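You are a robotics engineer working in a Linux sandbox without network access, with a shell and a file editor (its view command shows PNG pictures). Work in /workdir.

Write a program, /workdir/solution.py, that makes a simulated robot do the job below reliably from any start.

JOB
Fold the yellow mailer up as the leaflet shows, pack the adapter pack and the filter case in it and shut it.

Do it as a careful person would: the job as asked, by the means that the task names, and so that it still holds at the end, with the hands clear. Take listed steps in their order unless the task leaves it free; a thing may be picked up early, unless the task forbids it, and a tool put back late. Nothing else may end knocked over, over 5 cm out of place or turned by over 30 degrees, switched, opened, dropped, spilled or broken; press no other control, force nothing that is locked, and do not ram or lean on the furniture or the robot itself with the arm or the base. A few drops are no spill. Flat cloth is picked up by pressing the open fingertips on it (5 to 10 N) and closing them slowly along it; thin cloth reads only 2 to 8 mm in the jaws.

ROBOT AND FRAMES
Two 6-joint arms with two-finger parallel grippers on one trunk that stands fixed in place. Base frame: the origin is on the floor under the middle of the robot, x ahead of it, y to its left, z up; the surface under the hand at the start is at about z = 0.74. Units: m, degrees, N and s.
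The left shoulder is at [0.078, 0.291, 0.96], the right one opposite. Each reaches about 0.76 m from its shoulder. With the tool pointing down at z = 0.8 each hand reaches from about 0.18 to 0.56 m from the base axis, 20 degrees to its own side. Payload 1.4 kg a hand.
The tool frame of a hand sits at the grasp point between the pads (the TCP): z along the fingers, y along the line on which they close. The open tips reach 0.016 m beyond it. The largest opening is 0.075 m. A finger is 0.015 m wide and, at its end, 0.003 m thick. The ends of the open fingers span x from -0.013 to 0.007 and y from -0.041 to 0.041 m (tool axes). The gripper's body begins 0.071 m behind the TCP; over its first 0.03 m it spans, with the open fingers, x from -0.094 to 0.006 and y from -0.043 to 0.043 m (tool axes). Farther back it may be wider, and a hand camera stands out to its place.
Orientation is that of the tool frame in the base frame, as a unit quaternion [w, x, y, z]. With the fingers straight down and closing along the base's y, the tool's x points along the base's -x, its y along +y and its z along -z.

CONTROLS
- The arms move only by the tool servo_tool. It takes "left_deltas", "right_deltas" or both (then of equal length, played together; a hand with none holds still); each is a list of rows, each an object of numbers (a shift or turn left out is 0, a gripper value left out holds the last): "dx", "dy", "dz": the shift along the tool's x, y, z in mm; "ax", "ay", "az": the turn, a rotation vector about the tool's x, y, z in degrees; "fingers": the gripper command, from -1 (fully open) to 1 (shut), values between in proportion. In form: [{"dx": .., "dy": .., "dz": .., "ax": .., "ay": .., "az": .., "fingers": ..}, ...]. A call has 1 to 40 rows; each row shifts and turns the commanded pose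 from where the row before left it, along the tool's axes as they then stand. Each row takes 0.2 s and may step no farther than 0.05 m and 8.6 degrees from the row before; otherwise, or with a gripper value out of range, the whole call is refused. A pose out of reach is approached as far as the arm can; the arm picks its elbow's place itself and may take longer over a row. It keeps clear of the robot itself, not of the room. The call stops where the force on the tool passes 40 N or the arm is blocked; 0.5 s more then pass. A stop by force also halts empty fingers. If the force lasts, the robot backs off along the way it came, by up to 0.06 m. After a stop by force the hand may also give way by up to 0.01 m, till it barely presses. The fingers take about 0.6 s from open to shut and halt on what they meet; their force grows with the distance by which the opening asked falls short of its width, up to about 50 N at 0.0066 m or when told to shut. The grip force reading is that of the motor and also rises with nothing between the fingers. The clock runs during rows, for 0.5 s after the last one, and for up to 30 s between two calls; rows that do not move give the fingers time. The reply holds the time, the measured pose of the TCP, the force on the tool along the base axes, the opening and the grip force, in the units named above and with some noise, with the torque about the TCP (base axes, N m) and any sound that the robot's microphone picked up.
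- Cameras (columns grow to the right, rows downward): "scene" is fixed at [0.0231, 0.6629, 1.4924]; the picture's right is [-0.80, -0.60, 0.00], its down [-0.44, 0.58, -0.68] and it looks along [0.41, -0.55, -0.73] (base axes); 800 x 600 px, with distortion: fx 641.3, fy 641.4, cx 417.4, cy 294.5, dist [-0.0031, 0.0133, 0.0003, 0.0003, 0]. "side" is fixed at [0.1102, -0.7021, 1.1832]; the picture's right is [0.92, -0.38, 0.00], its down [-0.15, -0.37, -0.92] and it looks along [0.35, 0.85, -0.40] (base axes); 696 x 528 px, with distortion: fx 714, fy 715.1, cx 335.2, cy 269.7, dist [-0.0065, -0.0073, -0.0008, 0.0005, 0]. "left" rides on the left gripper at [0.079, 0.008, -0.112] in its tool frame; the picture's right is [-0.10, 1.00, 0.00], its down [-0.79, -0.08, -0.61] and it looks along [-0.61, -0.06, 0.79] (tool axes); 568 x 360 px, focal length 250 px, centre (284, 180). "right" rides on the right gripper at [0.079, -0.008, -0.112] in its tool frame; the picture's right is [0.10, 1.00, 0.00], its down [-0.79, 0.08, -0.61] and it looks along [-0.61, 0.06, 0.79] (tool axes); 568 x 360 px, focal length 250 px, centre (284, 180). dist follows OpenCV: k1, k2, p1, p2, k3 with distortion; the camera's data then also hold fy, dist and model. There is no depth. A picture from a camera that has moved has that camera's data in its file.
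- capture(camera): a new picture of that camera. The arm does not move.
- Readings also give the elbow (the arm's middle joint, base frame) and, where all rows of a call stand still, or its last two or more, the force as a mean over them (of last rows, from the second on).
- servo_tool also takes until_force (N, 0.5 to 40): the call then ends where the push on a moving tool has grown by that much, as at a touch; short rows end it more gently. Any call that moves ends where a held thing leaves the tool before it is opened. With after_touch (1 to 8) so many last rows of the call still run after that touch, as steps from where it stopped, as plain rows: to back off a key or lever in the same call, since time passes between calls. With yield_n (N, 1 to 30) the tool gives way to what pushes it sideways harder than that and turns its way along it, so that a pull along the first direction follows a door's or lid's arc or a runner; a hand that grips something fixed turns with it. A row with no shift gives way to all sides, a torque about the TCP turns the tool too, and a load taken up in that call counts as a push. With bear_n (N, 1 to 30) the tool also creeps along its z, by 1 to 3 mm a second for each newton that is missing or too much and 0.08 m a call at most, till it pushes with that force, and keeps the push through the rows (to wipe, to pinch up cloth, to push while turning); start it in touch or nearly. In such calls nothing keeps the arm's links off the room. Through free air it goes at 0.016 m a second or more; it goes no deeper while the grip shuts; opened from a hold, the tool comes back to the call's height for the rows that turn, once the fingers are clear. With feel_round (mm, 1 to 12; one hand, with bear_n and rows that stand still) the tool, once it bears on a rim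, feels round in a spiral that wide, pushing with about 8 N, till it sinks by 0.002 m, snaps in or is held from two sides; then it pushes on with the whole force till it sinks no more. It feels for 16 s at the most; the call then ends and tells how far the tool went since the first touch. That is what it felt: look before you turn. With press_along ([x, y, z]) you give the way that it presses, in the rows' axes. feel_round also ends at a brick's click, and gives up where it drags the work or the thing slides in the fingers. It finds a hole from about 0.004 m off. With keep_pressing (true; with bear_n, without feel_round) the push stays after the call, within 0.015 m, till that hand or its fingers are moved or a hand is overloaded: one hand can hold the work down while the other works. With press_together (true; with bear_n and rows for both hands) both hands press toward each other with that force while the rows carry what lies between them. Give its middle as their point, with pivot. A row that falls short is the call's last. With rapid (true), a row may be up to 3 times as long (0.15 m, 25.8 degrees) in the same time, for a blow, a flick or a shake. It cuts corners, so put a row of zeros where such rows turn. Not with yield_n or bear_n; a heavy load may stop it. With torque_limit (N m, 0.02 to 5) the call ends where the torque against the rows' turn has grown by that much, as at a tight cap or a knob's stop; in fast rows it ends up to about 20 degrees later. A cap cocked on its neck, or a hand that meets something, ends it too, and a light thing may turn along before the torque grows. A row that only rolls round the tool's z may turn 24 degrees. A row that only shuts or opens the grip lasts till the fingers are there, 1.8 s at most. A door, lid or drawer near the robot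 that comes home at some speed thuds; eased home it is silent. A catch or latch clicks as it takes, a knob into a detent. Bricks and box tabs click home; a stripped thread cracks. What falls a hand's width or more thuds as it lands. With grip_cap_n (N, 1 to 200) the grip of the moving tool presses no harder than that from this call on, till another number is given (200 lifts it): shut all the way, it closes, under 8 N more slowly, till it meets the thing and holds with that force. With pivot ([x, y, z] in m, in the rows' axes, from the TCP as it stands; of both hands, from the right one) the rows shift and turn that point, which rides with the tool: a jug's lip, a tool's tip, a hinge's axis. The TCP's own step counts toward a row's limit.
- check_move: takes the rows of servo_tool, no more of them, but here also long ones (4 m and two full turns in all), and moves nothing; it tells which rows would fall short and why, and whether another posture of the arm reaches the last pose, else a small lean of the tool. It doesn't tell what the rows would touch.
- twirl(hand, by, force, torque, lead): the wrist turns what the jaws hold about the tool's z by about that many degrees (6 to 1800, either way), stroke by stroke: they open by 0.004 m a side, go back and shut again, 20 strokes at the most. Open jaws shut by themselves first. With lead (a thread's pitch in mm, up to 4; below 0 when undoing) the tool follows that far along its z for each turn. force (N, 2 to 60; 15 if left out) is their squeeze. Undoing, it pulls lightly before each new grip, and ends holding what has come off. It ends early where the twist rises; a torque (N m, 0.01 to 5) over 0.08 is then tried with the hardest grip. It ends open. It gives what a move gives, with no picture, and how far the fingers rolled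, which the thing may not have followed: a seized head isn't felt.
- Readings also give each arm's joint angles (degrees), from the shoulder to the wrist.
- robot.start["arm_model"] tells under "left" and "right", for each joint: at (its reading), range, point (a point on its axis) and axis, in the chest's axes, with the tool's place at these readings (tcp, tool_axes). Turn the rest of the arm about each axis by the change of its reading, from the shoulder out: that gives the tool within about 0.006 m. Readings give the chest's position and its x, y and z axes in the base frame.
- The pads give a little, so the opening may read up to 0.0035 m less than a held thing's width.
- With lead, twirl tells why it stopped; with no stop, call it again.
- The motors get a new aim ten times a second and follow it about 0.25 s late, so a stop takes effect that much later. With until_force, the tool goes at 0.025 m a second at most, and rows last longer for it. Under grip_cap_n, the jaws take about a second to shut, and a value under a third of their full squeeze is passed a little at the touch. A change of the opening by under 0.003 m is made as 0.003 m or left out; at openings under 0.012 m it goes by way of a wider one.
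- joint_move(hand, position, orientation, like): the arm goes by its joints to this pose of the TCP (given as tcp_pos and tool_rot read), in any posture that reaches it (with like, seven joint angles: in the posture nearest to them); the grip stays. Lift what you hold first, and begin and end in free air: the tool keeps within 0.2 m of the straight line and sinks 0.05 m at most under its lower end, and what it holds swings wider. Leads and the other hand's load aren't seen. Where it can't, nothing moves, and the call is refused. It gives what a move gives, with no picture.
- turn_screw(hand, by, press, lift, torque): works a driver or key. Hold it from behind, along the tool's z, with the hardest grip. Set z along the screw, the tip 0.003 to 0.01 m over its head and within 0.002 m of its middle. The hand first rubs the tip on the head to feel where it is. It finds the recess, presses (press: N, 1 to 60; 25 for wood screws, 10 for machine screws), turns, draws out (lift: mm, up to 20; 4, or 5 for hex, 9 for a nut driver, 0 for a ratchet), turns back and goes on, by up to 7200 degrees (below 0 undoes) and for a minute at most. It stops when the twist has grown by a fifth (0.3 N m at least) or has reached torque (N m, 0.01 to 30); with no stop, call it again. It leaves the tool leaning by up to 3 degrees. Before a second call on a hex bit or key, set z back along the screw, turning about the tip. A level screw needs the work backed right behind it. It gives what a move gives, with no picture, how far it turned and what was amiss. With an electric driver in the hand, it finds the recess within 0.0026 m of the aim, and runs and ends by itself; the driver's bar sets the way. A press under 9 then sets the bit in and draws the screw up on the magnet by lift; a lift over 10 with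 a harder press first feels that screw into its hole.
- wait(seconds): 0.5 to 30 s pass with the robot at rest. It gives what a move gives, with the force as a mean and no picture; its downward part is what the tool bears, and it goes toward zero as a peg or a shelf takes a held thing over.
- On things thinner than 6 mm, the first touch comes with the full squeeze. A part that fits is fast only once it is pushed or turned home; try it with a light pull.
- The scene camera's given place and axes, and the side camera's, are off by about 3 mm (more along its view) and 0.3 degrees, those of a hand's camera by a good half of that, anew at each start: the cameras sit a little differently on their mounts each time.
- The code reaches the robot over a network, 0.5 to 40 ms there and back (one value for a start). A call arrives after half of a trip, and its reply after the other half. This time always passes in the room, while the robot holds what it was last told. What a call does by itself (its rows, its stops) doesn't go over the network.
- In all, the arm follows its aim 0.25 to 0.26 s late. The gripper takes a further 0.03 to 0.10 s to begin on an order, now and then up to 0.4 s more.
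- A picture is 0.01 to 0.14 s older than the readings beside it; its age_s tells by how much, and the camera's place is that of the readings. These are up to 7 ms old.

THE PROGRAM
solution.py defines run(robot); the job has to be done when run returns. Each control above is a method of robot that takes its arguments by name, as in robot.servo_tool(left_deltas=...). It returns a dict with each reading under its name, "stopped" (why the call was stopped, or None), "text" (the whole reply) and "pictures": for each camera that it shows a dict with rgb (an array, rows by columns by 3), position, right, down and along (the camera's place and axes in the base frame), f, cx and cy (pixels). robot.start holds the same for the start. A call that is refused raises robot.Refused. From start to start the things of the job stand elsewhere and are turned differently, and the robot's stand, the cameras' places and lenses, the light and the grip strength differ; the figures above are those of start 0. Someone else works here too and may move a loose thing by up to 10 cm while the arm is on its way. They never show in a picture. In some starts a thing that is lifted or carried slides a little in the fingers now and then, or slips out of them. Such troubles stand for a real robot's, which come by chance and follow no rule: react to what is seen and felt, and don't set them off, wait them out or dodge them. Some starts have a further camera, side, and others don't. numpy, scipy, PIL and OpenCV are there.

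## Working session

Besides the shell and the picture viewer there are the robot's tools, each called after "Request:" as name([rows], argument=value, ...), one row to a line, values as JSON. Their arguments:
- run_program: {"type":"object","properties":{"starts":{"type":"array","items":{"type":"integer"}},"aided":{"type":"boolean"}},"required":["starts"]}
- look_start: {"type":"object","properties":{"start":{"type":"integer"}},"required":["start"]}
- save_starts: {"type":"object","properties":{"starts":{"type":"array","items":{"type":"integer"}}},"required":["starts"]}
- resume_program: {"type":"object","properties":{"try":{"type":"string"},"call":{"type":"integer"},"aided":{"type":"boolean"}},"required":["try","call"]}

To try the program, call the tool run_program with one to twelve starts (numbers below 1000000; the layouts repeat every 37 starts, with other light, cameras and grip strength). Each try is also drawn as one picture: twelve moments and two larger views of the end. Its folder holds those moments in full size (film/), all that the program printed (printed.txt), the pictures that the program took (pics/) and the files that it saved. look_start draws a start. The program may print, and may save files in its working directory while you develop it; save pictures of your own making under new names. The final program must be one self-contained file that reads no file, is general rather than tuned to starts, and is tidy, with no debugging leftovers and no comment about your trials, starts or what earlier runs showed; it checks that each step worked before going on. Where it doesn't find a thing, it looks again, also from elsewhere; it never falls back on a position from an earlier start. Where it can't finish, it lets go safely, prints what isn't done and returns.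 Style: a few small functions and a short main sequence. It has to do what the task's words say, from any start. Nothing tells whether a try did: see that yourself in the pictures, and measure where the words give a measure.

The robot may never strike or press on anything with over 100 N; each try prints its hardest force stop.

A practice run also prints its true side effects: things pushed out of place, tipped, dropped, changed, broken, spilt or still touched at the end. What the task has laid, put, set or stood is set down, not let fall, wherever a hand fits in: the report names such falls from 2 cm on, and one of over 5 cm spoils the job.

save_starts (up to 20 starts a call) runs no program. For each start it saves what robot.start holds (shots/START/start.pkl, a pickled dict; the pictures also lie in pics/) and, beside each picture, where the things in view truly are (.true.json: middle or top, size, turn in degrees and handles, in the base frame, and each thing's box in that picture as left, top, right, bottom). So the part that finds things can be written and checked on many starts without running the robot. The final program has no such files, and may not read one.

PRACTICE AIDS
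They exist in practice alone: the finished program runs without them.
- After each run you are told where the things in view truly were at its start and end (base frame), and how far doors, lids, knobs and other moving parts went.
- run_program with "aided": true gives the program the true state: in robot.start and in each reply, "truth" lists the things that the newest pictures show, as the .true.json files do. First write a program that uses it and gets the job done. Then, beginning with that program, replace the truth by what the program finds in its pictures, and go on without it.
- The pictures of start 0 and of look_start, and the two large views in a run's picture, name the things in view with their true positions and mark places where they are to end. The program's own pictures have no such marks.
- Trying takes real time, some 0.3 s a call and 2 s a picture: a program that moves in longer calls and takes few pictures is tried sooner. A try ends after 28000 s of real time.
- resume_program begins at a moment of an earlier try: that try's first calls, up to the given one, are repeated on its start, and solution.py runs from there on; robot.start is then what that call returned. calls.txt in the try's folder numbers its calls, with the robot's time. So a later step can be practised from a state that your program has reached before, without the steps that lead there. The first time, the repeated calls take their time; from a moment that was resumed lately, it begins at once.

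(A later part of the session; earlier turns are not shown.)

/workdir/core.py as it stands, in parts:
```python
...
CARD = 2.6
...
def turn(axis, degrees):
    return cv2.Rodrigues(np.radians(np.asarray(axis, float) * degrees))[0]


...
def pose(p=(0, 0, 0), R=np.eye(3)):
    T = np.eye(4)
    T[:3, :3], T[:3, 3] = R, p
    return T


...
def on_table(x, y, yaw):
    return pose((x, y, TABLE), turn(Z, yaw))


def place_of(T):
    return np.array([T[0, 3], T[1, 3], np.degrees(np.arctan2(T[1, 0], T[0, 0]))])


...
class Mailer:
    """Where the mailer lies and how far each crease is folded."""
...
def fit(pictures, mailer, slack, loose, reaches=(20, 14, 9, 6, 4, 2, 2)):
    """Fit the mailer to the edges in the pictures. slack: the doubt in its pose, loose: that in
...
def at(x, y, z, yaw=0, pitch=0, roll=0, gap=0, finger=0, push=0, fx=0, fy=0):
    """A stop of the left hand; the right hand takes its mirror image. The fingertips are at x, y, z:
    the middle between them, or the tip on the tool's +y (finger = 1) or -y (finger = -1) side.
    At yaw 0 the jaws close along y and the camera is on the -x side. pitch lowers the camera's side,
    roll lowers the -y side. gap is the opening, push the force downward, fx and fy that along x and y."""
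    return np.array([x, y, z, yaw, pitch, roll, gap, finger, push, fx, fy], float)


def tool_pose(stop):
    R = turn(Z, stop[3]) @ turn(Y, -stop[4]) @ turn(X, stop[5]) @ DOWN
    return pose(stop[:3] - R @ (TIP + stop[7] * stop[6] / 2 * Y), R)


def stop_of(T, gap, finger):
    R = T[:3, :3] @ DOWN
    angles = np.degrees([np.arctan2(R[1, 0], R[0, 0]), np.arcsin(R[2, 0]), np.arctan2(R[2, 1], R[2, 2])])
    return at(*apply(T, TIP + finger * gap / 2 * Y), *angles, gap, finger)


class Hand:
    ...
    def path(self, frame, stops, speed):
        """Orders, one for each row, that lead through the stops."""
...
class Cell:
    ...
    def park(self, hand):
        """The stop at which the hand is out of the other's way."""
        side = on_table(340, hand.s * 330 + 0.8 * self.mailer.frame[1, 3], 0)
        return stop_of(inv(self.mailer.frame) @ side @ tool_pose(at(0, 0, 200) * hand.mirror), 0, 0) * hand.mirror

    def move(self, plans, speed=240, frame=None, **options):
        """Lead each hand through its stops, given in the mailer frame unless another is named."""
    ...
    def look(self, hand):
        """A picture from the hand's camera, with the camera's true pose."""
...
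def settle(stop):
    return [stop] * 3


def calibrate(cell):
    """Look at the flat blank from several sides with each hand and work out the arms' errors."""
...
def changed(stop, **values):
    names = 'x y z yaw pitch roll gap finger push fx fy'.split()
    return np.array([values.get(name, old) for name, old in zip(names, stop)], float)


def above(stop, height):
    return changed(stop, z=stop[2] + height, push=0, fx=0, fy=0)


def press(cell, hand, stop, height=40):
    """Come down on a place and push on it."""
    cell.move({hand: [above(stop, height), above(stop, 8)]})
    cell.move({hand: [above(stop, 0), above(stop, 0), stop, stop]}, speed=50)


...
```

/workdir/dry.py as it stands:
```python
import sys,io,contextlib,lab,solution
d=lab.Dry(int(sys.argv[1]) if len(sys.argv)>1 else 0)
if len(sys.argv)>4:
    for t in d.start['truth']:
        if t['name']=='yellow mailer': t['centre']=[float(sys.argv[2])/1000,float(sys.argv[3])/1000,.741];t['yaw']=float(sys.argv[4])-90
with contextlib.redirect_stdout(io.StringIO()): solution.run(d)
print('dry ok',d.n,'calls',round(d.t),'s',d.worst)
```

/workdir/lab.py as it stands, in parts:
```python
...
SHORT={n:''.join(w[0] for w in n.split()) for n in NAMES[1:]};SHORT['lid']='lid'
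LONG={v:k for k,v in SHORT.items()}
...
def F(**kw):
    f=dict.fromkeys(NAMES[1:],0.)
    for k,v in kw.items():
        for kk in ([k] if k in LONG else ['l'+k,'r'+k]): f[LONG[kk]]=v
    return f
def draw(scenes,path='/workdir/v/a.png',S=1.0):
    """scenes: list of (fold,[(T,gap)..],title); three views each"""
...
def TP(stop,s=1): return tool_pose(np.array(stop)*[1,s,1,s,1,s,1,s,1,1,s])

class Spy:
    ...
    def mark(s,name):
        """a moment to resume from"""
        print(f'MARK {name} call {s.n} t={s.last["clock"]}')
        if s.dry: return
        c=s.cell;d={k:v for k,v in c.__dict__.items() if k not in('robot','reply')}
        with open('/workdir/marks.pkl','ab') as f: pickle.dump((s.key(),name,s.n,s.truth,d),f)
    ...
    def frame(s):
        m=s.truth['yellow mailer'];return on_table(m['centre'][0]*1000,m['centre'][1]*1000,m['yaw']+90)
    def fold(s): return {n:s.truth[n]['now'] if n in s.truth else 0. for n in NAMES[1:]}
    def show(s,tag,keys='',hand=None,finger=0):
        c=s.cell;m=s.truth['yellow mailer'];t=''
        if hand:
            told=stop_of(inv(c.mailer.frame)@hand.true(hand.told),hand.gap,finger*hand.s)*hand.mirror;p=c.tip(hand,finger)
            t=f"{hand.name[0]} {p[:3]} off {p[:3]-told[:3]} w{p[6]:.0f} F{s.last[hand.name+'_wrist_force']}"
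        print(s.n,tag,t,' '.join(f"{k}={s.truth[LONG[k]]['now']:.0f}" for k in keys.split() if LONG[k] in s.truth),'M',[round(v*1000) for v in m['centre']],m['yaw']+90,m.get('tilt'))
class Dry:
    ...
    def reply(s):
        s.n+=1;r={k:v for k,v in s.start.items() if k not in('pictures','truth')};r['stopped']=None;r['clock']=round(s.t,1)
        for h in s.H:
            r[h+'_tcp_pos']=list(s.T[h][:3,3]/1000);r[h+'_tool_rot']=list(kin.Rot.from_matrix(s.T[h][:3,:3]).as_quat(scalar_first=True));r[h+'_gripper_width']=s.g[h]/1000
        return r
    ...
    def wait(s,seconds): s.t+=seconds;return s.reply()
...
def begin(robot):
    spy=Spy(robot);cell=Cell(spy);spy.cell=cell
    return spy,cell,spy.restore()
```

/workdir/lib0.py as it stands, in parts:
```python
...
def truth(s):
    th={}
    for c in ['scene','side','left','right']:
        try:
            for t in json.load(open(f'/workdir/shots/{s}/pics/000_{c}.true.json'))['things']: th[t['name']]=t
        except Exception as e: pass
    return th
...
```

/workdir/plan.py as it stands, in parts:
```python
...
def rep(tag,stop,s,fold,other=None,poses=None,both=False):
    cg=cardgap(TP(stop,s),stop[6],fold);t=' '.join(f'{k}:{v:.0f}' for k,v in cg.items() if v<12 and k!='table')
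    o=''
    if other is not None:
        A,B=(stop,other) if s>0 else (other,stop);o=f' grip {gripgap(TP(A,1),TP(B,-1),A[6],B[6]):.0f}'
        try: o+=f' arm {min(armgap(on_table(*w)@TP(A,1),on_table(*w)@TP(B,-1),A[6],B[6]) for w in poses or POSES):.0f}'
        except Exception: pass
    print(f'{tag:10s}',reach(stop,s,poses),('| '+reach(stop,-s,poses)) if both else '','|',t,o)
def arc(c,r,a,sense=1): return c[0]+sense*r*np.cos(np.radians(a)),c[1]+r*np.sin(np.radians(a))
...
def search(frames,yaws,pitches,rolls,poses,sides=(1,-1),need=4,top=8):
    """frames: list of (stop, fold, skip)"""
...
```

Request:
resume_program(try="runs/036_start0", call=30, aided=true)

```text
start 0: the program ran to its end; ended at 133 s after 22 calls; force stops 0; side effects: mailer is still touched; picture: runs/038_start0/film.png
truly, at the start (base frame, m): yellow mailer middle [0.395, 0.176, 0.741], turned -80.0 degrees; adapter pack middle [0.385, -0.105, 0.753], turned -3.0 degrees; yellow mailer inside top [0.399, 0.177, 0.743], turned -80.0 degrees; filter case middle [0.379, -0.195, 0.752], turned -3.0 degrees; goods tray middle [0.382, -0.15, 0.746], turned -3.0 degrees; yellow mailer right inner wall middle [0.427, -0.007, 0.741], turned to 0.0 degrees (shut 90.0, open 0.0); yellow mailer right front ear middle [0.33, 0.053, 0.741], turned to -0.0 degrees (shut 90.0, open 0.0); yellow mailer right wall top middle [0.422, 0.026, 0.741], turned to 0.0 degrees (shut 90.0, open 0.0); yellow mailer right outer wall middle [0.416, 0.059, 0.741], turned to -0.0 degrees (shut 90.0, open 0.0); yellow mailer front wall middle [0.309, 0.161, 0.741], turned to 0.0 degrees (shut 90.0, open 0.0); yellow mailer left front ear middle [0.291, 0.269, 0.741], turned to -0.0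 degrees (shut 90.0, open 0.0); yellow mailer left outer wall middle [0.374, 0.293, 0.741], turned to -0.0 degrees (shut 90.0, open 0.0); yellow mailer right back ear middle [0.498, 0.083, 0.741], turned to 0.0 degrees (shut 90.0, open 0.0); yellow mailer back wall middle [0.481, 0.191, 0.741], turned to -0.0 degrees (shut 90.0, open 0.0); yellow mailer left wall top middle [0.368, 0.327, 0.741], turned to 0.0 degrees (shut 90.0, open 0.0); yellow mailer left inner wall middle [0.362, 0.359, 0.741], turned to 0.0 degrees (shut 90.0, open 0.0)
truly, at the end (base frame, m): yellow mailer middle [0.396, 0.177, 0.741], turned -80.0 degrees; adapter pack middle [0.385, -0.105, 0.753], turned -3.0 degrees; yellow mailer inside top [0.4, 0.178, 0.743], turned -80.0 degrees; filter case middle [0.379, -0.195, 0.752], turned -3.0 degrees; yellow mailer front wall middle [0.337, 0.167, 0.771], turned to 83.5 degrees (shut 90.0, open 0.0); yellow mailer right outer wall middle [0.417, 0.06, 0.742], turned to 0.0 degrees (shut 90.0, open 0.0); yellow mailer right back ear middle [0.499, 0.083, 0.742], turned to 0.0 degrees (shut 90.0, open 0.0); yellow mailer back wall middle [0.482, 0.192, 0.741], turned to 0.0 degrees (shut 90.0, open 0.0); yellow mailer right front ear middle [0.356, 0.058, 0.77], turned to -0.8 degrees (shut 90.0, open 0.0); yellow mailer right wall top middle [0.422, 0.026, 0.742], turned to -0.0 degrees (shut 90.0, open 0.0); yellow mailer left front ear middle [0.318, 0.275, 0.77], turned to -0.8 degrees (shut 90.0, open 0.0); yellow mailer right inner wall middle [0.428, -0.007, 0.742], turned to -0.0 degrees (shut 90.0, open 0.0); yellow mailer left outer wall middle [0.376, 0.294, 0.742], turned to 0.0 degrees (shut 90.0, open 0.0); yellow mailer right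 lid wing middle [0.584, 0.108, 0.741], turned to 0.0 degrees (shut 90.0, open 0.0); yellow mailer lid middle [0.566, 0.206, 0.742], turned to -0.0 degrees (shut 90.0, open 0.0); yellow mailer left wall top middle [0.37, 0.327, 0.742], turned to -0.0 degrees (shut 90.0, open 0.0)
truly, parts that move: yellow mailer right inner wall turns from 90 (shut) to 0 (open) degrees: 0 at the start, 0 to 0 on the way, -0 at the end; yellow mailer right front ear turns from 90 (shut) to 0 (open) degrees: -0 at the start, -10.9 to -0 on the way, -0.8 at the end; yellow mailer right wall top turns from 90 (shut) to 0 (open) degrees: 0 at the start, 0 to 0 on the way, -0 at the end; yellow mailer right outer wall turns from 90 (shut) to 0 (open) degrees: -0 at the start, -0 to -0 on the way, 0 at the end; yellow mailer front wall turns from 90 (shut) to 0 (open) degrees: 0 at the start, 0 to 140.1 on the way, 83.5 at the end; yellow mailer left front ear turns from 90 (shut) to 0 (open) degrees: -0 at the start, -10.9 to -0 on the way, -0.8 at the end; yellow mailer left outer wall turns from 90 (shut) to 0 (open) degrees: -0 at the start, -0 to 0.1 on the way, 0 at the end; yellow mailer right back ear turns from 90 (shut) to 0 (open) degrees: 0 at the start, 0 to 0 on the way, 0 at the end
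resumed at caught 30
33 hold r [21.1 50.5 -1.9] off [ 16.5 -30.5  36. ] w0 F[0.6, -1.2, 20.9] fw=7 M [396, 176, 741] 10.0 0
34 low l [-114.9   25.6    4.1] off [0.3 0.6 0.5] w60 F[-2.6, 1.8, 2.4] fw=7 M [396, 176, 741] 10.0 0
35 120 l [-32.2  26.4  49.8] off [-10.3   4.2  -1.4] w60 F[-4.2, -1.4, 2.3] fw=116 lfe=0 rfe=0 M [396, 176, 741] 10.0 0
36 140 l [-16.9  26.3  38.2] off [-7.2  3.3  0.7] w60 F[-6.6, 0.9, 6.6] fw=137 lfe=-4 rfe=-4 M [396, 176, 741] 10.0 0
37 back60 l [-75.5  21.1  51.9] off [-0.9  0.7 -0.2] w60 F[2.4, -1.2, -1.0] fw=69 lfe=-1 rfe=-1 M [396, 176, 741] 10.0 0
38 140 l [-14.4  23.4  38.4] off [-4.6  0.5  0.9] w60 F[-5.0, -0.8, 7.2] fw=139 lfe=-8 rfe=-8 M [396, 176, 741] 10.0 0
39 back60 l [-75.1  21.2  51.8] off [-0.5  0.8 -0.3] w60 F[3.2, -2.2, -1.3] fw=74 lfe=-1 rfe=-1 M [396, 177, 741] 10.0 0
40 140 l [-14.   23.   39.2] off [-4.2  0.   1.7] w60 F[-5.8, 0.0, 8.4] fw=139 lfe=-7 rfe=-7 M [396, 177, 741] 10.0 0
41 back60 l [-75.5  21.7  52.3] off [-0.9  1.3  0.2] w60 F[2.3, -1.4, -0.3] fw=76 lfe=-1 rfe=-1 M [396, 177, 741] 10.0 0
42 140 l [-14.2  22.9  39.1] off [-4.4 -0.1  1.6] w60 F[-4.2, -1.3, 7.2] fw=139 lfe=-7 rfe=-7 M [396, 177, 741] 10.0 0
43 back60 l [-74.7  21.6  52.3] off [-0.1  1.2  0.1] w60 F[0.7, -0.4, 1.3] fw=78 lfe=-1 rfe=-1 M [396, 177, 741] 10.0 0
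44 140 l [-13.5  23.1  39. ] off [-3.7  0.1  1.5] w60 F[-5.5, -0.5, 8.0] fw=139 lfe=-8 rfe=-8 M [396, 177, 741] 10.0 0
45 back60 l [-74.6  21.5  51.6] off [-0.   1.1 -0.6] w60 F[1.3, -0.6, -0.7] fw=79 lfe=-1 rfe=-1 M [396, 177, 741] 10.0 0
46 140 l [-14.2  23.2  38.6] off [-4.4  0.2  1.1] w60 F[-5.1, -2.1, 7.9] fw=139 lfe=-8 rfe=-8 M [396, 177, 741] 10.0 0
48 back60 l [-74.5  22.2  52. ] off [ 0.1  1.8 -0.1] w60 F[2.2, -1.1, -0.2] fw=83 lfe=-1 rfe=-1 M [396, 177, 741] 10.0 0
49 140 l [-13.1  24.   39. ] off [-3.3  1.   1.5] w60 F[-4.8, -1.3, 7.0] fw=140 lfe=-9 rfe=-9 M [396, 177, 741] 10.0 0
51 back60 l [-74.4  22.1  51.7] off [ 0.2  1.7 -0.5] w60 F[2.1, -0.9, 1.6] fw=84 lfe=-1 rfe=-1 M [396, 177, 741] 10.0 0
52 later  fw=84 M [396, 177, 741] 10.0 0
```

```bash
cd /workdir && cat > p5.py <<'EOF'
from plan import *
PS=[(395,176,10),(400,120,0),(400,200,0),(380,270,15)]
sc=[]
H=at(-10,50,CARD,0,10,-40)
for a,r,y,o in [(20,112,100,(0,40,-50)),(60,112,100,(0,40,-50)),(100,112,100,(0,40,-50)),(143,75,60,(0,0,-45))]:
    x,z=arc(56.5,r,a,1);st=at(x,y,z,*o)
    f=F(fw=85,bw=a+12 if a<120 else a)
    rep(str(a),st,1,f,H,PS)
    sc.append((f,[(TP(st,1),0),(TP(H,-1),0)],str(a)))
draw(sc,S=.8)
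EOF
python p5.py
```

```text
Traceback (most recent call last):
  File "/workdir/p5.py", line 6, in <module>
    x,z=arc(56.5,r,a,1);st=at(x,y,z,*o)
        ~~~^^^^^^^^^^^^
  File "/workdir/plan.py", line 20, in arc
    def arc(c,r,a,sense=1): return c[0]+sense*r*np.cos(np.radians(a)),c[1]+r*np.sin(np.radians(a))
                                   ~^^^
TypeError: 'float' object is not subscriptable
```

View /workdir/v/a.png

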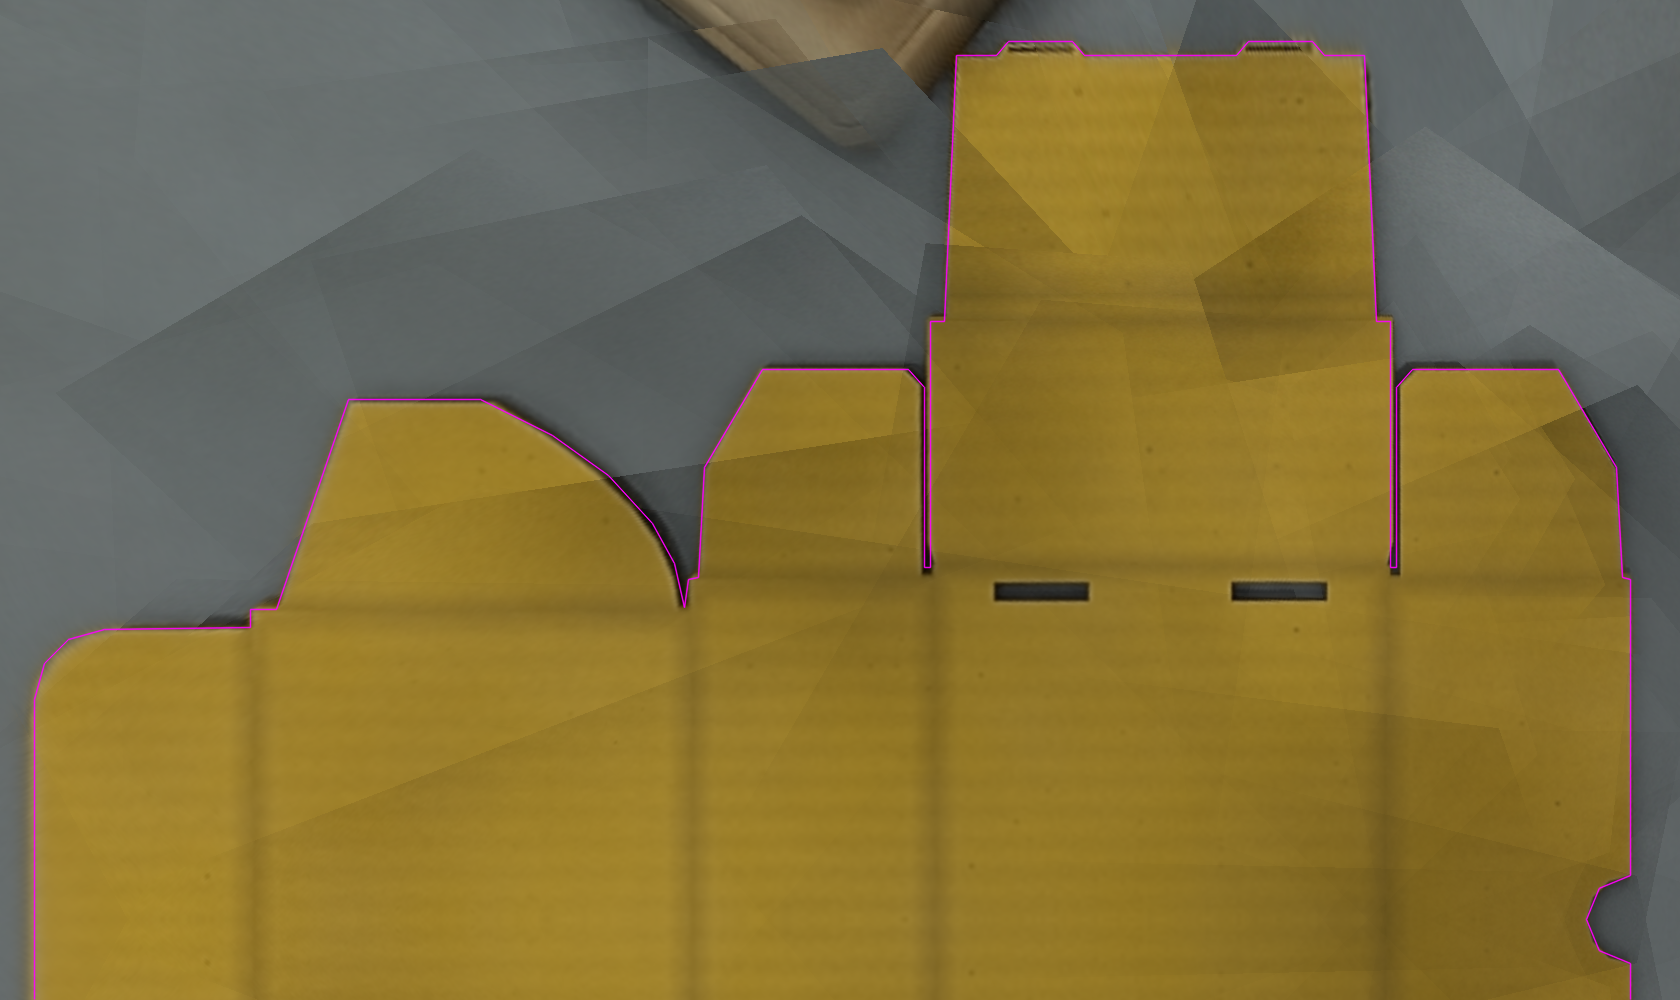

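```bash
cd /workdir && sed -i '/^def arc(c,r,a/d' plan.py && python p5.py
```

```text
20         33(J5) 34(J5) 30(J5) 30(J5)  | llw:-17  grip inf arm 214
60         33(J5) 33(J5) 29(J5) 29(J5)  | llw:-18  grip inf arm 193
100        32(J5) 32(J5) 28(J5) 28(J5)  | llw:6  grip inf arm 178
143        43(J5) 43(J5) 37(J4) 44(J4)  | lid:3 llw:5  grip inf arm 116
```

View /workdir/v/a.png

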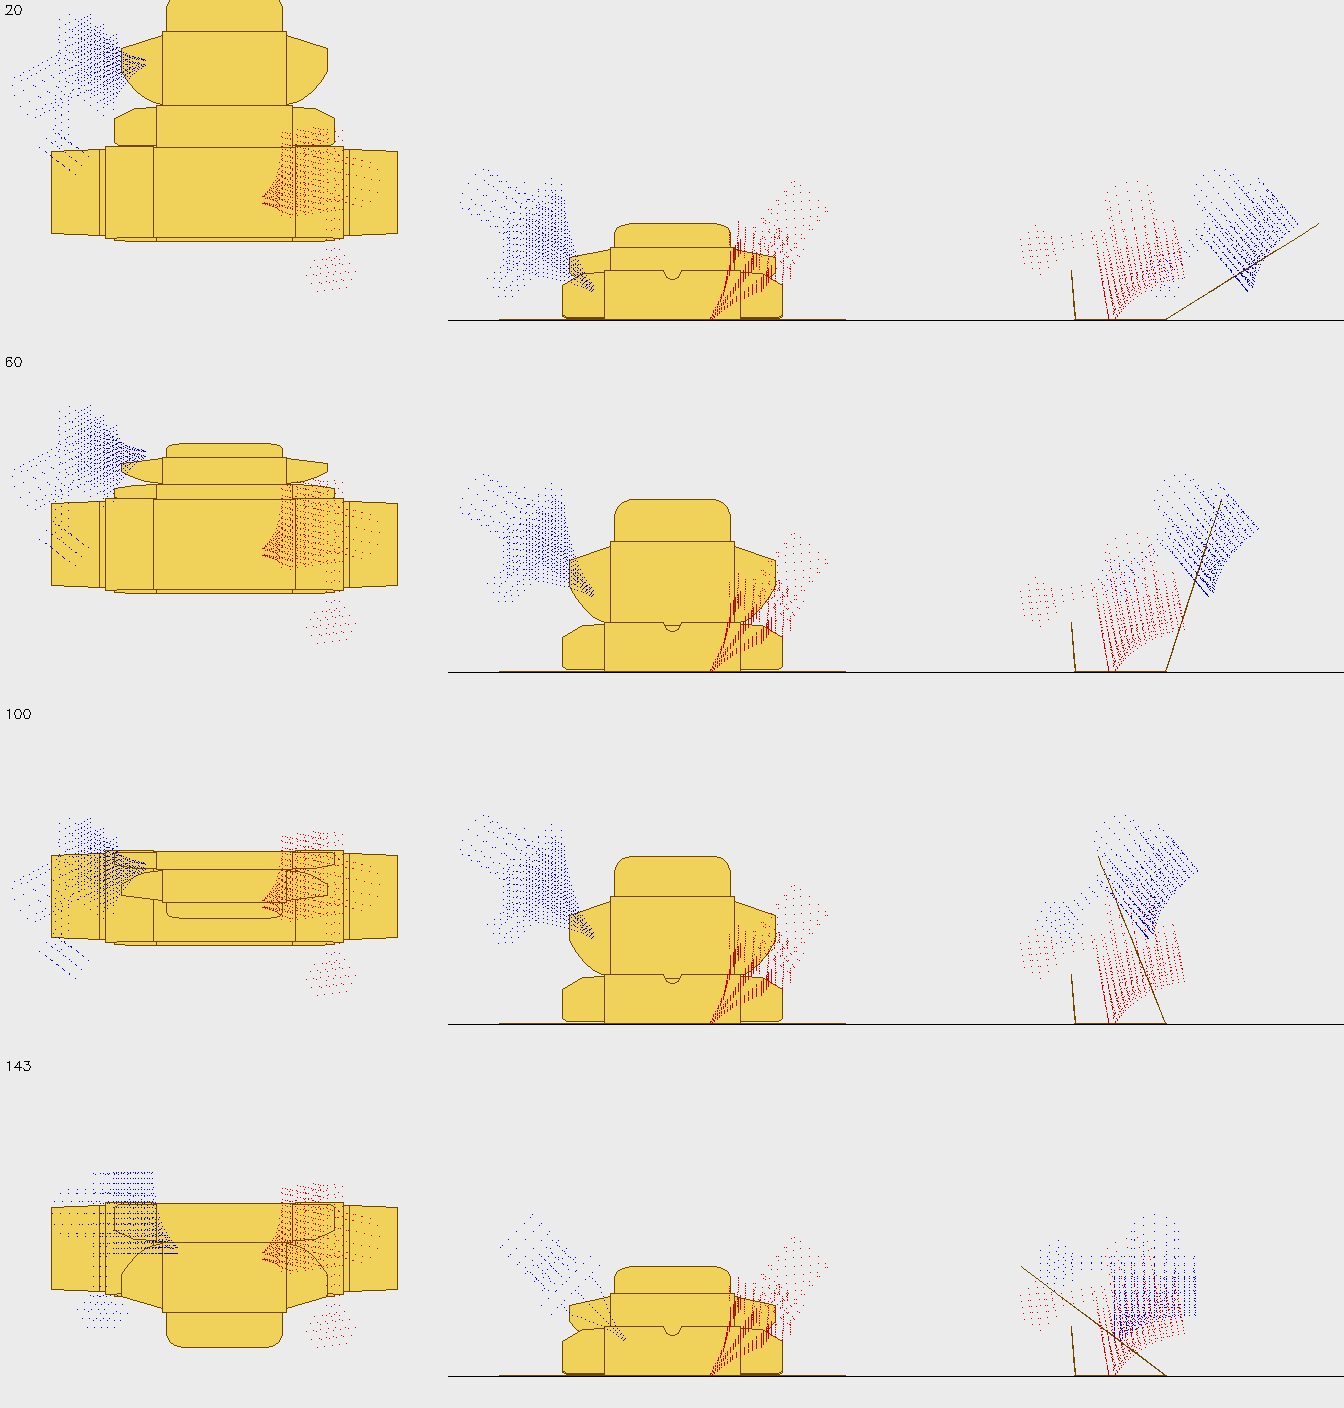

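```bash
cd /workdir && cat > p6.py <<'EOF'
from plan import *
PS=[(400,120,0),(395,176,10),(380,270,15)]
for bw in (140,120,105):
  for p in ((-45,84),(-35,84),(-40,70)):
    print(bw,p)
    search([(at(*p,CARD),F(fw=85,bw=bw),('floor','low','rwt','riw','lwt','liw','row'))],range(-120,61,15),range(-30,61,10),range(-60,61,10),PS,sides=(-1,),need=3,top=3)
print('flap')
search([(at(-10,146,CARD),F(fw=85,bw=143),('floor','low','rwt','riw','lwt','liw','row'))],range(-120,61,15),range(-30,61,10),range(-60,61,10),PS,sides=(-1,),need=3,top=6)
EOF
time python p6.py
```

```text
140 (-45, 84)
140 (-35, 84)
  o=(0, 10, -60) clear 5 (lbe) reach [42, 38, 41]
  o=(0, 20, -60) clear 3 (lfe) reach [43, 41, 44]
140 (-40, 70)
120 (-45, 84)
120 (-35, 84)
  o=(0, 10, -60) clear 5 (lbe) reach [42, 38, 41]
  o=(15, 0, -50) clear 4 (lfe) reach [42, 52, 54]
  o=(0, 20, -60) clear 3 (lfe) reach [43, 41, 44]
120 (-40, 70)
105 (-45, 84)
  o=(-90, 40, -10) clear 4 (lid) reach [51, 49, 30]
  o=(-105, 50, 0) clear 4 (lfe) reach [42, 40, 41]
  o=(0, 0, -60) clear 4 (lbe) reach [38, 35, 37]
105 (-35, 84)
  o=(-105, 40, 0) clear 10 (llw) reach [52, 50, 30]
  o=(-120, 50, 10) clear 9 (table) reach [40, 37, 39]
  o=(-105, 50, 0) clear 6 (llw) reach [42, 40, 40]
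105 (-40, 70)
  o=(-105, 50, 0) clear 6 (lfe) reach [43, 40, 39]
  o=(-105, 40, 0) clear 5 (lfe) reach [52, 51, 28]
  o=(-120, 50, 10) clear 4 (fw) reach [41, 39, 40]
flap
  o=(-75, 30, -10) clear 13 (llw) reach [60, 54, 30]
  o=(-60, 30, -10) clear 13 (table) reach [66, 64, 46]
  o=(-45, 20, -10) clear 15 (table) reach [69, 57, 29]
  o=(-45, 30, -10) clear 13 (table) reach [61, 70, 56]
  o=(-30, 20, -20) clear 13 (table) reach [67, 62, 37]
  o=(-15, 10, -30) clear 13 (table) reach [61, 55, 25]
real	0m31.881s
user	0m31.636s
sys	0m0.281s
```

```bash
cd /workdir && cat >> core.py <<'EOF'


def way(degrees):
    return np.array([np.cos(np.radians(degrees)), np.sin(np.radians(degrees))])


def survey(cell, loose, view=at(-70, 130, 150, -40, 35, -15)):
    """Look at the mailer with both hands and fit its place and the named creases."""
    cell.move({cell.left: settle(view), cell.right: settle(view)})
    pictures = [cell.look(cell.left), cell.look(cell.right)]
    mailer, share = fit(pictures, cell.mailer, [15, 15, 1, 0.5, 0.5, 5], loose)
    cell.mailer = Mailer(on_table(*place_of(mailer.frame)), mailer.fold)
    return share
EOF
cat >> lab.py <<'EOF'
def check(spy,cell,loose,guess={},**kw):
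    """survey, and compare with the truth"""
    for k,v in guess.items():
        for kk in ([k] if k in LONG else ['l'+k,'r'+k]): cell.mailer.fold[LONG[kk]]=v
    L={LONG[kk]:10 for k in loose.split() for kk in ([k] if k in LONG else ['l'+k,'r'+k])}
    keep=cell.mailer
    share=survey(cell,L,**kw)
    if spy.dry: cell.mailer=keep;return
    print(spy.n,'survey %.2f'%share,place_of(cell.mailer.frame),place_of(spy.frame()),' '.join(f"{SHORT[n]}={cell.mailer.fold[n]:.0f}/{spy.truth[n]['now'] if n in spy.truth else np.nan:.0f}" for n in L))
def stages(robot,steps,stop=None):
    """run the named steps, from the mark on if resumed"""
    spy,cell,res=begin(robot);names=[f.__name__ for f in steps]
    for f in steps[names.index(res)+1 if res else 0:]:
        f(spy,cell,cell.left,cell.right);spy.mark(f.__name__)
        if f.__name__==stop: break
EOF
cat > solution.py <<'EOF'
import sys;sys.path.insert(0,'/workdir')
from lab import *
def cal(spy,cell,L,R):
    cell.mailer.frame=spy.frame()
    if not spy.dry: calibrate(cell)
    cell.move({R:[cell.park(R)]})
def caught(spy,cell,L,R):
    stop=at(-46,25,CARD,-90,0,2.5,75,1,4)
    press(cell,L,stop,45)
    cell.move({L:[changed(stop,gap=65)]*4+[changed(stop,gap=65,push=16,roll=0)]*2},grip_cap_n=5)
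    stop=changed(stop,push=18)
    cell.move({L:[changed(stop,gap=60,roll=-a) for a in range(0,27,2)]},grip_cap_n=10);spy.show('rolled','fw',L,1);print(cell.reply['left_gripper_force'])
    cell.move({L:[changed(stop,roll=-26)]*2+[at(-47,25,30,-90,0,-26,75,1),at(-60,25,50,-90,0,20,75,1)]});spy.show('off','fw',L,1)
    check(spy,cell,'fw',dict(fw=8))
def front(spy,cell,L,R):
    rest=cell.mailer.fold['front wall']
    hold=at(25,50,CARD,0,10,-40,0,0,22)
    d=min(10,61*way(rest)[1]-2)
    def S(a,force=3):
        x,z=(-56.5,1.3)+61*way(180-a)-d*way(180-max(a,70))
        f=force*way(90-a)-5*max(way(a)[0],0)*way(180-a)
        return at(x,25,z,-90,0,20,60,-1,-f[1],f[0])
    s0=above(S(rest),0)
    cell.move({R:[above(hold,100)],L:[changed(s0,x=-130,z=50)]})
    press(cell,R,hold)
    cell.move({L:[changed(s0,x=-130,z=20),changed(s0,x=-125),s0]+[S(a) for a in (rest,rest+5,30,45,60,75,90,105,120,135)]+[S(144,10)]},speed=80);spy.show('over','fw lfe',L,-1)
    cell.reply=spy.wait(seconds=15);spy.show('held','fw lfe',L,-1)
    cell.move({L:[S(a) for a in (120,100,80)]+[changed(s0,x=-75,z=90)]})
    cell.move({R:[above(hold,0),above(hold,100)]})
    check(spy,cell,'fw fe',dict(fw=85))
def tilted(a,gap):
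    x,z=(-56.5,1.3)+27*way(90+a)
    return at(x,52,z,-90,30,0,gap) if a==0 else stop_of(pose((-56.5,0,1.3),turn(Y,-a))@pose((56.5,0,-1.3))@tool_pose(at(-56.5,52,28,-90,30,0)),gap,0)
def B(a,r=112,y=110,force=1.7,pitch=10):
    x,z=(56.5,1.3)+r*way(a);f=force*way(a+90)
    return at(x,y,z,0,pitch,-50,0,0,-f[1],f[0])
def back1(spy,cell,L,R):
    g=tilted(5,40)
    cell.move({R:[changed(above(g,70),y=90),above(g,40),g],L:[at(100,200,120,0,10,-50),at(168,165,30,0,10,-50),at(168,150,8,0,10,-50)]})
    cell.move({R:[tilted(5,0)]*4+[tilted(a,0) for a in (14,23)]},grip_cap_n=25);spy.show('tilt','fw bw',R);print(spy.truth.get('left lid wing'))
    cell.move({L:[at(168,108,8,0,10,-50)]});spy.show('under','fw bw llw',L)
    cell.move({R:[tilted(18,0),tilted(18,40),tilted(18,40),above(tilted(18,40),50)]});spy.show('let go','fw bw llw',L)
    hold=at(-30,72,CARD,-100,40,0,0,0,18)
    cell.move({R:[changed(hold,z=85,y=120,x=-45,push=0)]})
    press(cell,R,hold,60);spy.show('hold','fw bw llw',R)
    for aa in ((10,20,35),(50,65),(80,95)):
        cell.move({L:[B(a) for a in aa]},speed=120);spy.show(aa[-1],'fw bw lid llw',L)
    cell.reply=spy.wait(seconds=4)
    cell.move({L:[B(a) for a in (80,60,40,30)]},speed=160);spy.show('back','fw bw lid llw',L)
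def back2(spy,cell,L,R):
    hold=at(-30,72,CARD,-100,40,0,0,0,18);flap=at(-10,146,CARD,-75,30,-10,0,0,20)
    cell.move({R:[above(hold,0),above(hold,10),above(flap,15)]})
    press(cell,R,flap,10);spy.show('hold','fw bw llw',R)
    for aa in ((45,60,75),(90,110)):
        cell.move({L:[B(a) for a in aa]},speed=120);spy.show(aa[-1],'fw bw lid llw row',L)
    cell.move({L:[B(118,90,85,2),B(126,70,55,2.5,0)]},speed=80);spy.show(126,'fw bw lid llw row',L)
    cell.move({L:[B(135,70,55,3,0),B(143,70,55,8,0)]},speed=80);spy.show(143,'fw bw lid lbe',L)
    cell.reply=spy.wait(seconds=15);spy.show('held','fw bw lid lbe',L)
    cell.move({L:[B(125,70,55,2,0),B(115,90,85),B(100),B(75),B(75,112,170),at(0,200,150,0,10,-50)]},speed=160)
    cell.move({R:[above(flap,0),above(flap,100)]})
    check(spy,cell,'fw fe bw be lid lw tf',dict(bw=85))
def run(robot): stages(robot,[cal,caught,front,back1,back2])
EOF
python dry.py 0
```

```text
dry ok 44 calls 99 s [24.8 44.2 59.1  2.7 15.1]!! 1 cal 6 grip,arm,shelf,limL,limR [  inf 139.8 172.    2.7  15.1] rows [0 0 0 0 0] [19. 16. 92. 72. 90. 19.]
```

Request:
resume_program(try="runs/030_start0", call=23, aided=true)

```text
start 0: the program ran to its end; ended at 135 s after 43 calls; force stops 0; side effects: none; picture: runs/039_start0/film.png
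truly, at the start (base frame, m): yellow mailer middle [0.395, 0.176, 0.741], turned -80.0 degrees; adapter pack middle [0.385, -0.105, 0.753], turned -3.0 degrees; yellow mailer inside top [0.399, 0.177, 0.743], turned -80.0 degrees; filter case middle [0.379, -0.195, 0.752], turned -3.0 degrees; goods tray middle [0.382, -0.15, 0.746], turned -3.0 degrees; yellow mailer right inner wall middle [0.427, -0.007, 0.741], turned to 0.0 degrees (shut 90.0, open 0.0); yellow mailer right front ear middle [0.33, 0.053, 0.741], turned to -0.0 degrees (shut 90.0, open 0.0); yellow mailer right wall top middle [0.422, 0.026, 0.741], turned to 0.0 degrees (shut 90.0, open 0.0); yellow mailer right outer wall middle [0.416, 0.059, 0.741], turned to -0.0 degrees (shut 90.0, open 0.0); yellow mailer front wall middle [0.309, 0.161, 0.741], turned to 0.0 degrees (shut 90.0, open 0.0); yellow mailer left front ear middle [0.291, 0.269, 0.741], turned to -0.0 degrees (shut 90.0, open 0.0); yellow mailer left outer wall middle [0.374, 0.293, 0.741], turned to -0.0 degrees (shut 90.0, open 0.0); yellow mailer right back ear middle [0.498, 0.083, 0.741], turned to 0.0 degrees (shut 90.0, open 0.0); yellow mailer back wall middle [0.481, 0.191, 0.741], turned to -0.0 degrees (shut 90.0, open 0.0); yellow mailer left wall top middle [0.368, 0.327, 0.741], turned to 0.0 degrees (shut 90.0, open 0.0); yellow mailer left inner wall middle [0.362, 0.359, 0.741], turned to 0.0 degrees (shut 90.0, open 0.0)
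truly, at the end (base frame, m): yellow mailer middle [0.397, 0.17, 0.742], turned -84.0 degrees; adapter pack middle [0.384, -0.107, 0.753], turned -3.0 degrees; yellow mailer inside top [0.401, 0.17, 0.743], turned -84.0 degrees; filter case middle [0.379, -0.197, 0.752], turned -3.0 degrees; yellow mailer right front ear middle [0.34, 0.053, 0.768], turned to -5.6 degrees (shut 90.0, open 0.0); yellow mailer left front ear middle [0.316, 0.271, 0.768], turned to -5.6 degrees (shut 90.0, open 0.0); yellow mailer right outer wall middle [0.41, 0.052, 0.742], turned to -0.0 degrees (shut 90.0, open 0.0); yellow mailer right wall top middle [0.414, 0.018, 0.742], turned to 0.9 degrees (shut 90.0, open 0.0); yellow mailer left wall top middle [0.381, 0.322, 0.742], turned to -0.0 degrees (shut 90.0, open 0.0); yellow mailer right inner wall middle [0.417, -0.015, 0.742], turned to -0.0 degrees (shut 90.0, open 0.0); yellow mailer left outer wall middle [0.384, 0.288, 0.742], turned to 0.1 degrees (shut 90.0, open 0.0); yellow mailer left inner wall middle [0.377, 0.355, 0.742], turned to -0.0 degrees (shut 90.0, open 0.0); yellow mailer front wall middle [0.33, 0.163, 0.77], turned to 69.0 degrees (shut 90.0, open 0.0); yellow mailer right back ear middle [0.494, 0.07, 0.742], turned to 0.1 degrees (shut 90.0, open 0.0); yellow mailer left back ear middle [0.47, 0.288, 0.742], turned to 0.1 degrees (shut 90.0, open 0.0); goods tray middle [0.381, -0.152, 0.746], turned -3.0 degrees
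truly, parts that move: yellow mailer right inner wall turns from 90 (shut) to 0 (open) degrees: 0 at the start, 0 to 0 on the way, -0 at the end; yellow mailer right front ear turns from 90 (shut) to 0 (open) degrees: -0 at the start, -17.6 to -0 on the way, -5.6 at the end; yellow mailer right wall top turns from 90 (shut) to 0 (open) degrees: 0 at the start, 0 to 0.9 on the way, 0.9 at the end; yellow mailer right outer wall turns from 90 (shut) to 0 (open) degrees: -0 at the start, -0.1 to 0.1 on the way, -0 at the end; yellow mailer front wall turns from 90 (shut) to 0 (open) degrees: 0 at the start, 0 to 142.7 on the way, 69 at the end; yellow mailer left front ear turns from 90 (shut) to 0 (open) degrees: -0 at the start, -17.6 to 0.2 on the way, -5.6 at the end; yellow mailer left outer wall turns from 90 (shut) to 0 (open) degrees: -0 at the start, -0 to 0.2 on the way, 0.1 at the end; yellow mailer right back ear turns from 90 (shut) to 0 (open) degrees: 0 at the start, 0 to 0.1 on the way, 0.1 at the end
7 172.    9.7] [396. 176.  10.] fw=9/9
MARK caught call 31 t=44.9
35 over l [-16.2  25.8  33.7] off [-14.2   6.8   0.2] w60 F[-7.8, -1.7, 11.4] fw=141 lfe=-10 M [396, 177, 741] 10.0 0
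36 held l [-15.3  25.9  32.5] off [-13.3   6.9  -0.9] w60 F[-5.0, -1.4, 8.0] fw=143 lfe=-18 M [396, 177, 741] 10.0 0
41 survey 0.75 [396.5 172.4   9.5] [396. 177.  10.] fw=84/85 lfe=-4/-6 rfe=-5/-6
MARK front call 41 t=76.5
43 tilt r [-66.1  51.7  25.8] off [ 0.8 -0.3 -0.1] w2 F[-2.0, -2.3, 2.2] fw=67 bw=0 M [395, 178, 742] 10.0 0
{'name': 'yellow mailer left lid wing', 'centre': [0.549, 0.305, 0.742], 'handles': [[0.556, 0.328, 0.742]], 'moves': 'turns', 'axis': [0.99, 0.17, 0.0], 'pivot': [0.55, 0.283, 0.742], 'now': 0.0, 'shut_open': [90.0, 0.0]}
44 under l [176.1 114.1   5.9] off [ 8.1  6.1 -2.1] w0 F[4.1, 5.6, -1.0] fw=66 bw=-0 llw=-0 M [399, 172, 742] 7.0 0
45 let go l [171.5 109.7   6.5] off [ 3.5  1.7 -1.5] w0 F[4.3, 3.1, -0.1] fw=69 bw=-0 llw=-0 M [397, 169, 742] 6.0 0
48 hold r [-33.8  73.3   0.5] off [ 12.3 -22.4  21.1] w0 F[-1.3, -3.0, 19.6] fw=69 bw=0 llw=-0 M [397, 169, 741] 6.0 0
49 35 l [147.1 108.2  66.3] off [ 0.9 -0.3 -1.5] w0 F[8.3, 4.2, -1.9] fw=69 bw=0 lid=-0 llw=-0 M [397, 169, 741] 6.0 0
50 65 l [ 99.7 108.1 102.1] off [-0.6 -0.8 -1.7] w0 F[8.2, 3.3, -1.8] fw=69 bw=0 lid=-0 llw=-0 M [397, 169, 741] 6.0 0
51 95 l [ 42.5 109.4 111.8] off [-0.  -0.1 -0.7] w0 F[5.7, 3.5, -1.4] fw=69 bw=0 lid=-0 llw=-0 M [397, 169, 741] 6.0 0
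53 back l [152.  109.4  58.6] off [ 0.3  0.9 -1.1] w0 F[-9.2, -4.3, 1.7] fw=69 bw=0 lid=-0 llw=-0 M [397, 169, 741] 6.0 0
MARK back1 call 53 t=101.7
56 hold r [-12.2 147.3   0.5] off [ 12.4 -17.5  17.5] w0 F[0.3, -1.0, 20.7] fw=69 bw=0 llw=-0 M [397, 170, 741] 6.0 0
57 75 l [ 81.1 108.2 108.8] off [-0.4 -0.9 -1.2] w0 F[4.8, 1.7, -1.1] fw=69 bw=0 lid=-0 llw=-0 row=-0 M [397, 170, 741] 6.0 0
58 110 l [ 13.9 108.4 105.3] off [-0.2 -1.5 -0.3] w0 F[4.2, 2.2, -0.1] fw=69 bw=0 lid=-0 llw=-0 row=-0 M [397, 170, 741] 6.0 0
59 126 l [ 9.4 56.2 56.3] off [-0.6  0.2  0.5] w0 F[-2.5, -0.7, 1.4] fw=69 bw=0 lid=-0 llw=-0 row=-0 M [397, 170, 741] 6.0 0
60 143 l [-12.4  59.4  36.3] off [-0.1 -0.5  1.5] w0 F[-0.2, 0.5, 0.8] fw=69 bw=0 lid=-0 lbe=0 M [397, 170, 741] 6.0 0
61 held l [-12.9  59.4  36.1] off [-0.6 -0.5  1.3] w0 F[-0.6, 0.1, 0.6] fw=69 bw=0 lid=-0 lbe=0 M [397, 170, 741] 6.0 0
66 survey 0.30 [398.6 164.8   5.7] [397. 170.   6.] fw=85/69 lfe=2/-6 rfe=-7/-6 bw=87/0 lbe=4/0 rbe=-1/0 lid=-3/-0 llw=7/-0 rlw=-0/0 tf=0/0
MARK back2 call 66 t=134.6
```

```bash
cd /workdir && cat runs/029_start34/printed.txt; cat runs/028_start34/printed.txt | head -50; head -8 runs/039_start0/printed.txt; cp solution.py old/s039.py
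python - <<'EOF'
s=open('/workdir/solution.py').read()
a=s.index("def back1")
s=s[:a]+'''def back1(spy,cell,L,R):
    hold=at(25,50,CARD,0,10,-40,0,0,22)
    def W(a,gap=0):
        return stop_of(pose((-56.5,0,1.3),turn(Y,a-90))@pose((56.5,0,-1.3))@tool_pose(at(-56.5,35,35,-90,10,0)),gap,0)
    cell.move({R:[above(hold,100)],L:[changed(above(W(85,50),70),y=90)]})
    press(cell,R,hold)
    cell.move({L:[above(W(85,50),40),W(85,50)]})
    def poke(a,hold=0):
        cur=spy.truth['front wall']['now'] if not spy.dry else 85
        cell.move({L:[W(cur,0)]*3+[W(a,0)]},grip_cap_n=15);got=spy.truth['front wall']['now'];f=cell.reply['left_wrist_force']
        if hold: cell.reply=spy.wait(seconds=hold)
        cell.move({L:[W(a,70)]*4});print(a,hold,'held',got,f,'rest',spy.truth['front wall']['now'])
        cell.move({L:[W(spy.truth['front wall']['now'] if not spy.dry else 85,70)]})
    for a,h in ((78,0),(95,0),(70,0),(80,0),(90,0),(100,0),(70,8),(100,0),(58,0),(100,0)): poke(a,h)
def run(robot): stages(robot,[cal,caught,front,back1])
'''
open('/workdir/solution.py','w').write(s)
EOF
python dry.py 0
```

```text
resumed True 43 0.1
45  l tip [-93.6  37.1  -0.7] off [ 13.1 -18.5  13.1] F [-3.8, 4.1, 29.6] w 0.0374
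65 rfe=62.8 M[0.368, 0.032, 0.742] -91.0 rfe=44.0 M[0.368, 0.032, 0.742] -91.0
85 rfe=85.4 M[0.368, 0.032, 0.742] -91.0 rfe=48.7 M[0.368, 0.032, 0.742] -91.0
105 rfe=106.0 M[0.368, 0.032, 0.742] -91.0 rfe=52.2 M[0.368, 0.032, 0.742] -91.0
125 rfe=125.4 M[0.368, 0.032, 0.742] -91.0 rfe=62.8 M[0.368, 0.032, 0.742] -91.0
145 rfe=148.0 M[0.368, 0.032, 0.742] -91.0 rfe=74.7 M[0.368, 0.032, 0.742] -91.0
160 rfe=161.8 M[0.368, 0.032, 0.742] -91.0 rfe=82.1 M[0.368, 0.032, 0.742] -91.0
172 rfe=172.0 M[0.368, 0.032, 0.742] -91.0 rfe=88.3 M[0.368, 0.032, 0.742] -91.0
5s rfe=88.3 M[0.368, 0.032, 0.742] -91.0
5s rfe=88.3 M[0.368, 0.032, 0.742] -91.0
5s rfe=88.3 M[0.368, 0.032, 0.742] -91.0
resumed False 0
STOP 2 stopped in row 6 (left hand): the force on the tool passed its limit at 57 N (the readings are from after the stop); the commanded pose is now the measured one []
2  l tip [-78.5  24.    4. ] off [0. 0. 0.] F [1.7, 0.1, 6.5] w 0.0382
65 rfe=19.6 M[0.377, 0.05, 0.742] -94.0 rfe=19.6 M[0.377, 0.05, 0.742] -94.0
85 rfe=19.6 M[0.377, 0.05, 0.742] -94.0 rfe=19.6 M[0.377, 0.05, 0.742] -94.0
105 rfe=19.6 M[0.377, 0.05, 0.742] -94.0 rfe=19.6 M[0.377, 0.05, 0.742] -94.0
125 rfe=19.6 M[0.377, 0.05, 0.742] -94.0 rfe=19.6 M[0.377, 0.05, 0.742] -94.0
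145 rfe=19.6 M[0.377, 0.05, 0.742] -94.0 rfe=19.6 M[0.377, 0.05, 0.742] -94.0
160 rfe=19.6 M[0.377, 0.05, 0.742] -94.0 rfe=19.6 M[0.377, 0.05, 0.742] -94.0
172 rfe=19.6 M[0.377, 0.05, 0.742] -94.0 rfe=19.6 M[0.377, 0.05, 0.742] -94.0
5s rfe=19.6 M[0.377, 0.05, 0.742] -94.0
5s rfe=19.6 M[0.377, 0.05, 0.742] -94.0
5s rfe=19.6 M[0.377, 0.05, 0.742] -94.0
resumed at cal 23
27 rolled l [-51.4  25.7   3.8] off [-17.9  10.4  14.3] w63 F[-2.0, -3.0, 20.1] fw=32 M [396, 176, 741] 10.0 0
7.5
28 off l [-59.8  24.8  50.2] off [ 0.2 -0.2  0.2] w75 F[2.2, -2.9, -1.0] fw=9 M [396, 176, 742] 10.0 0
31 survey 0.85 [395.7 172.    9.7] [396. 176.  10.] fw=9/9
MARK caught call 31 t=44.9
35 over l [-16.2  25.8  33.7] off [-14.2   6.8   0.2] w60 F[-7.8, -1.7, 11.4] fw=141 lfe=-10 M [396, 177, 741] 10.0 0
36 held l [-15.3  25.9  32.5] off [-13.3   6.9  -0.9] w60 F[-5.0, -1.4, 8.0] fw=143 lfe=-18 M [396, 177, 741] 10.0 0
dry ok 54 calls 108 s [24.8 44.2 41.4  2.7 15.1]!! 1 cal 6 grip,arm,shelf,limL,limR [  inf 139.8 172.    2.7  15.1] rows [0 0 0 0 0] [19. 16. 92. 72. 90. 19.]
```

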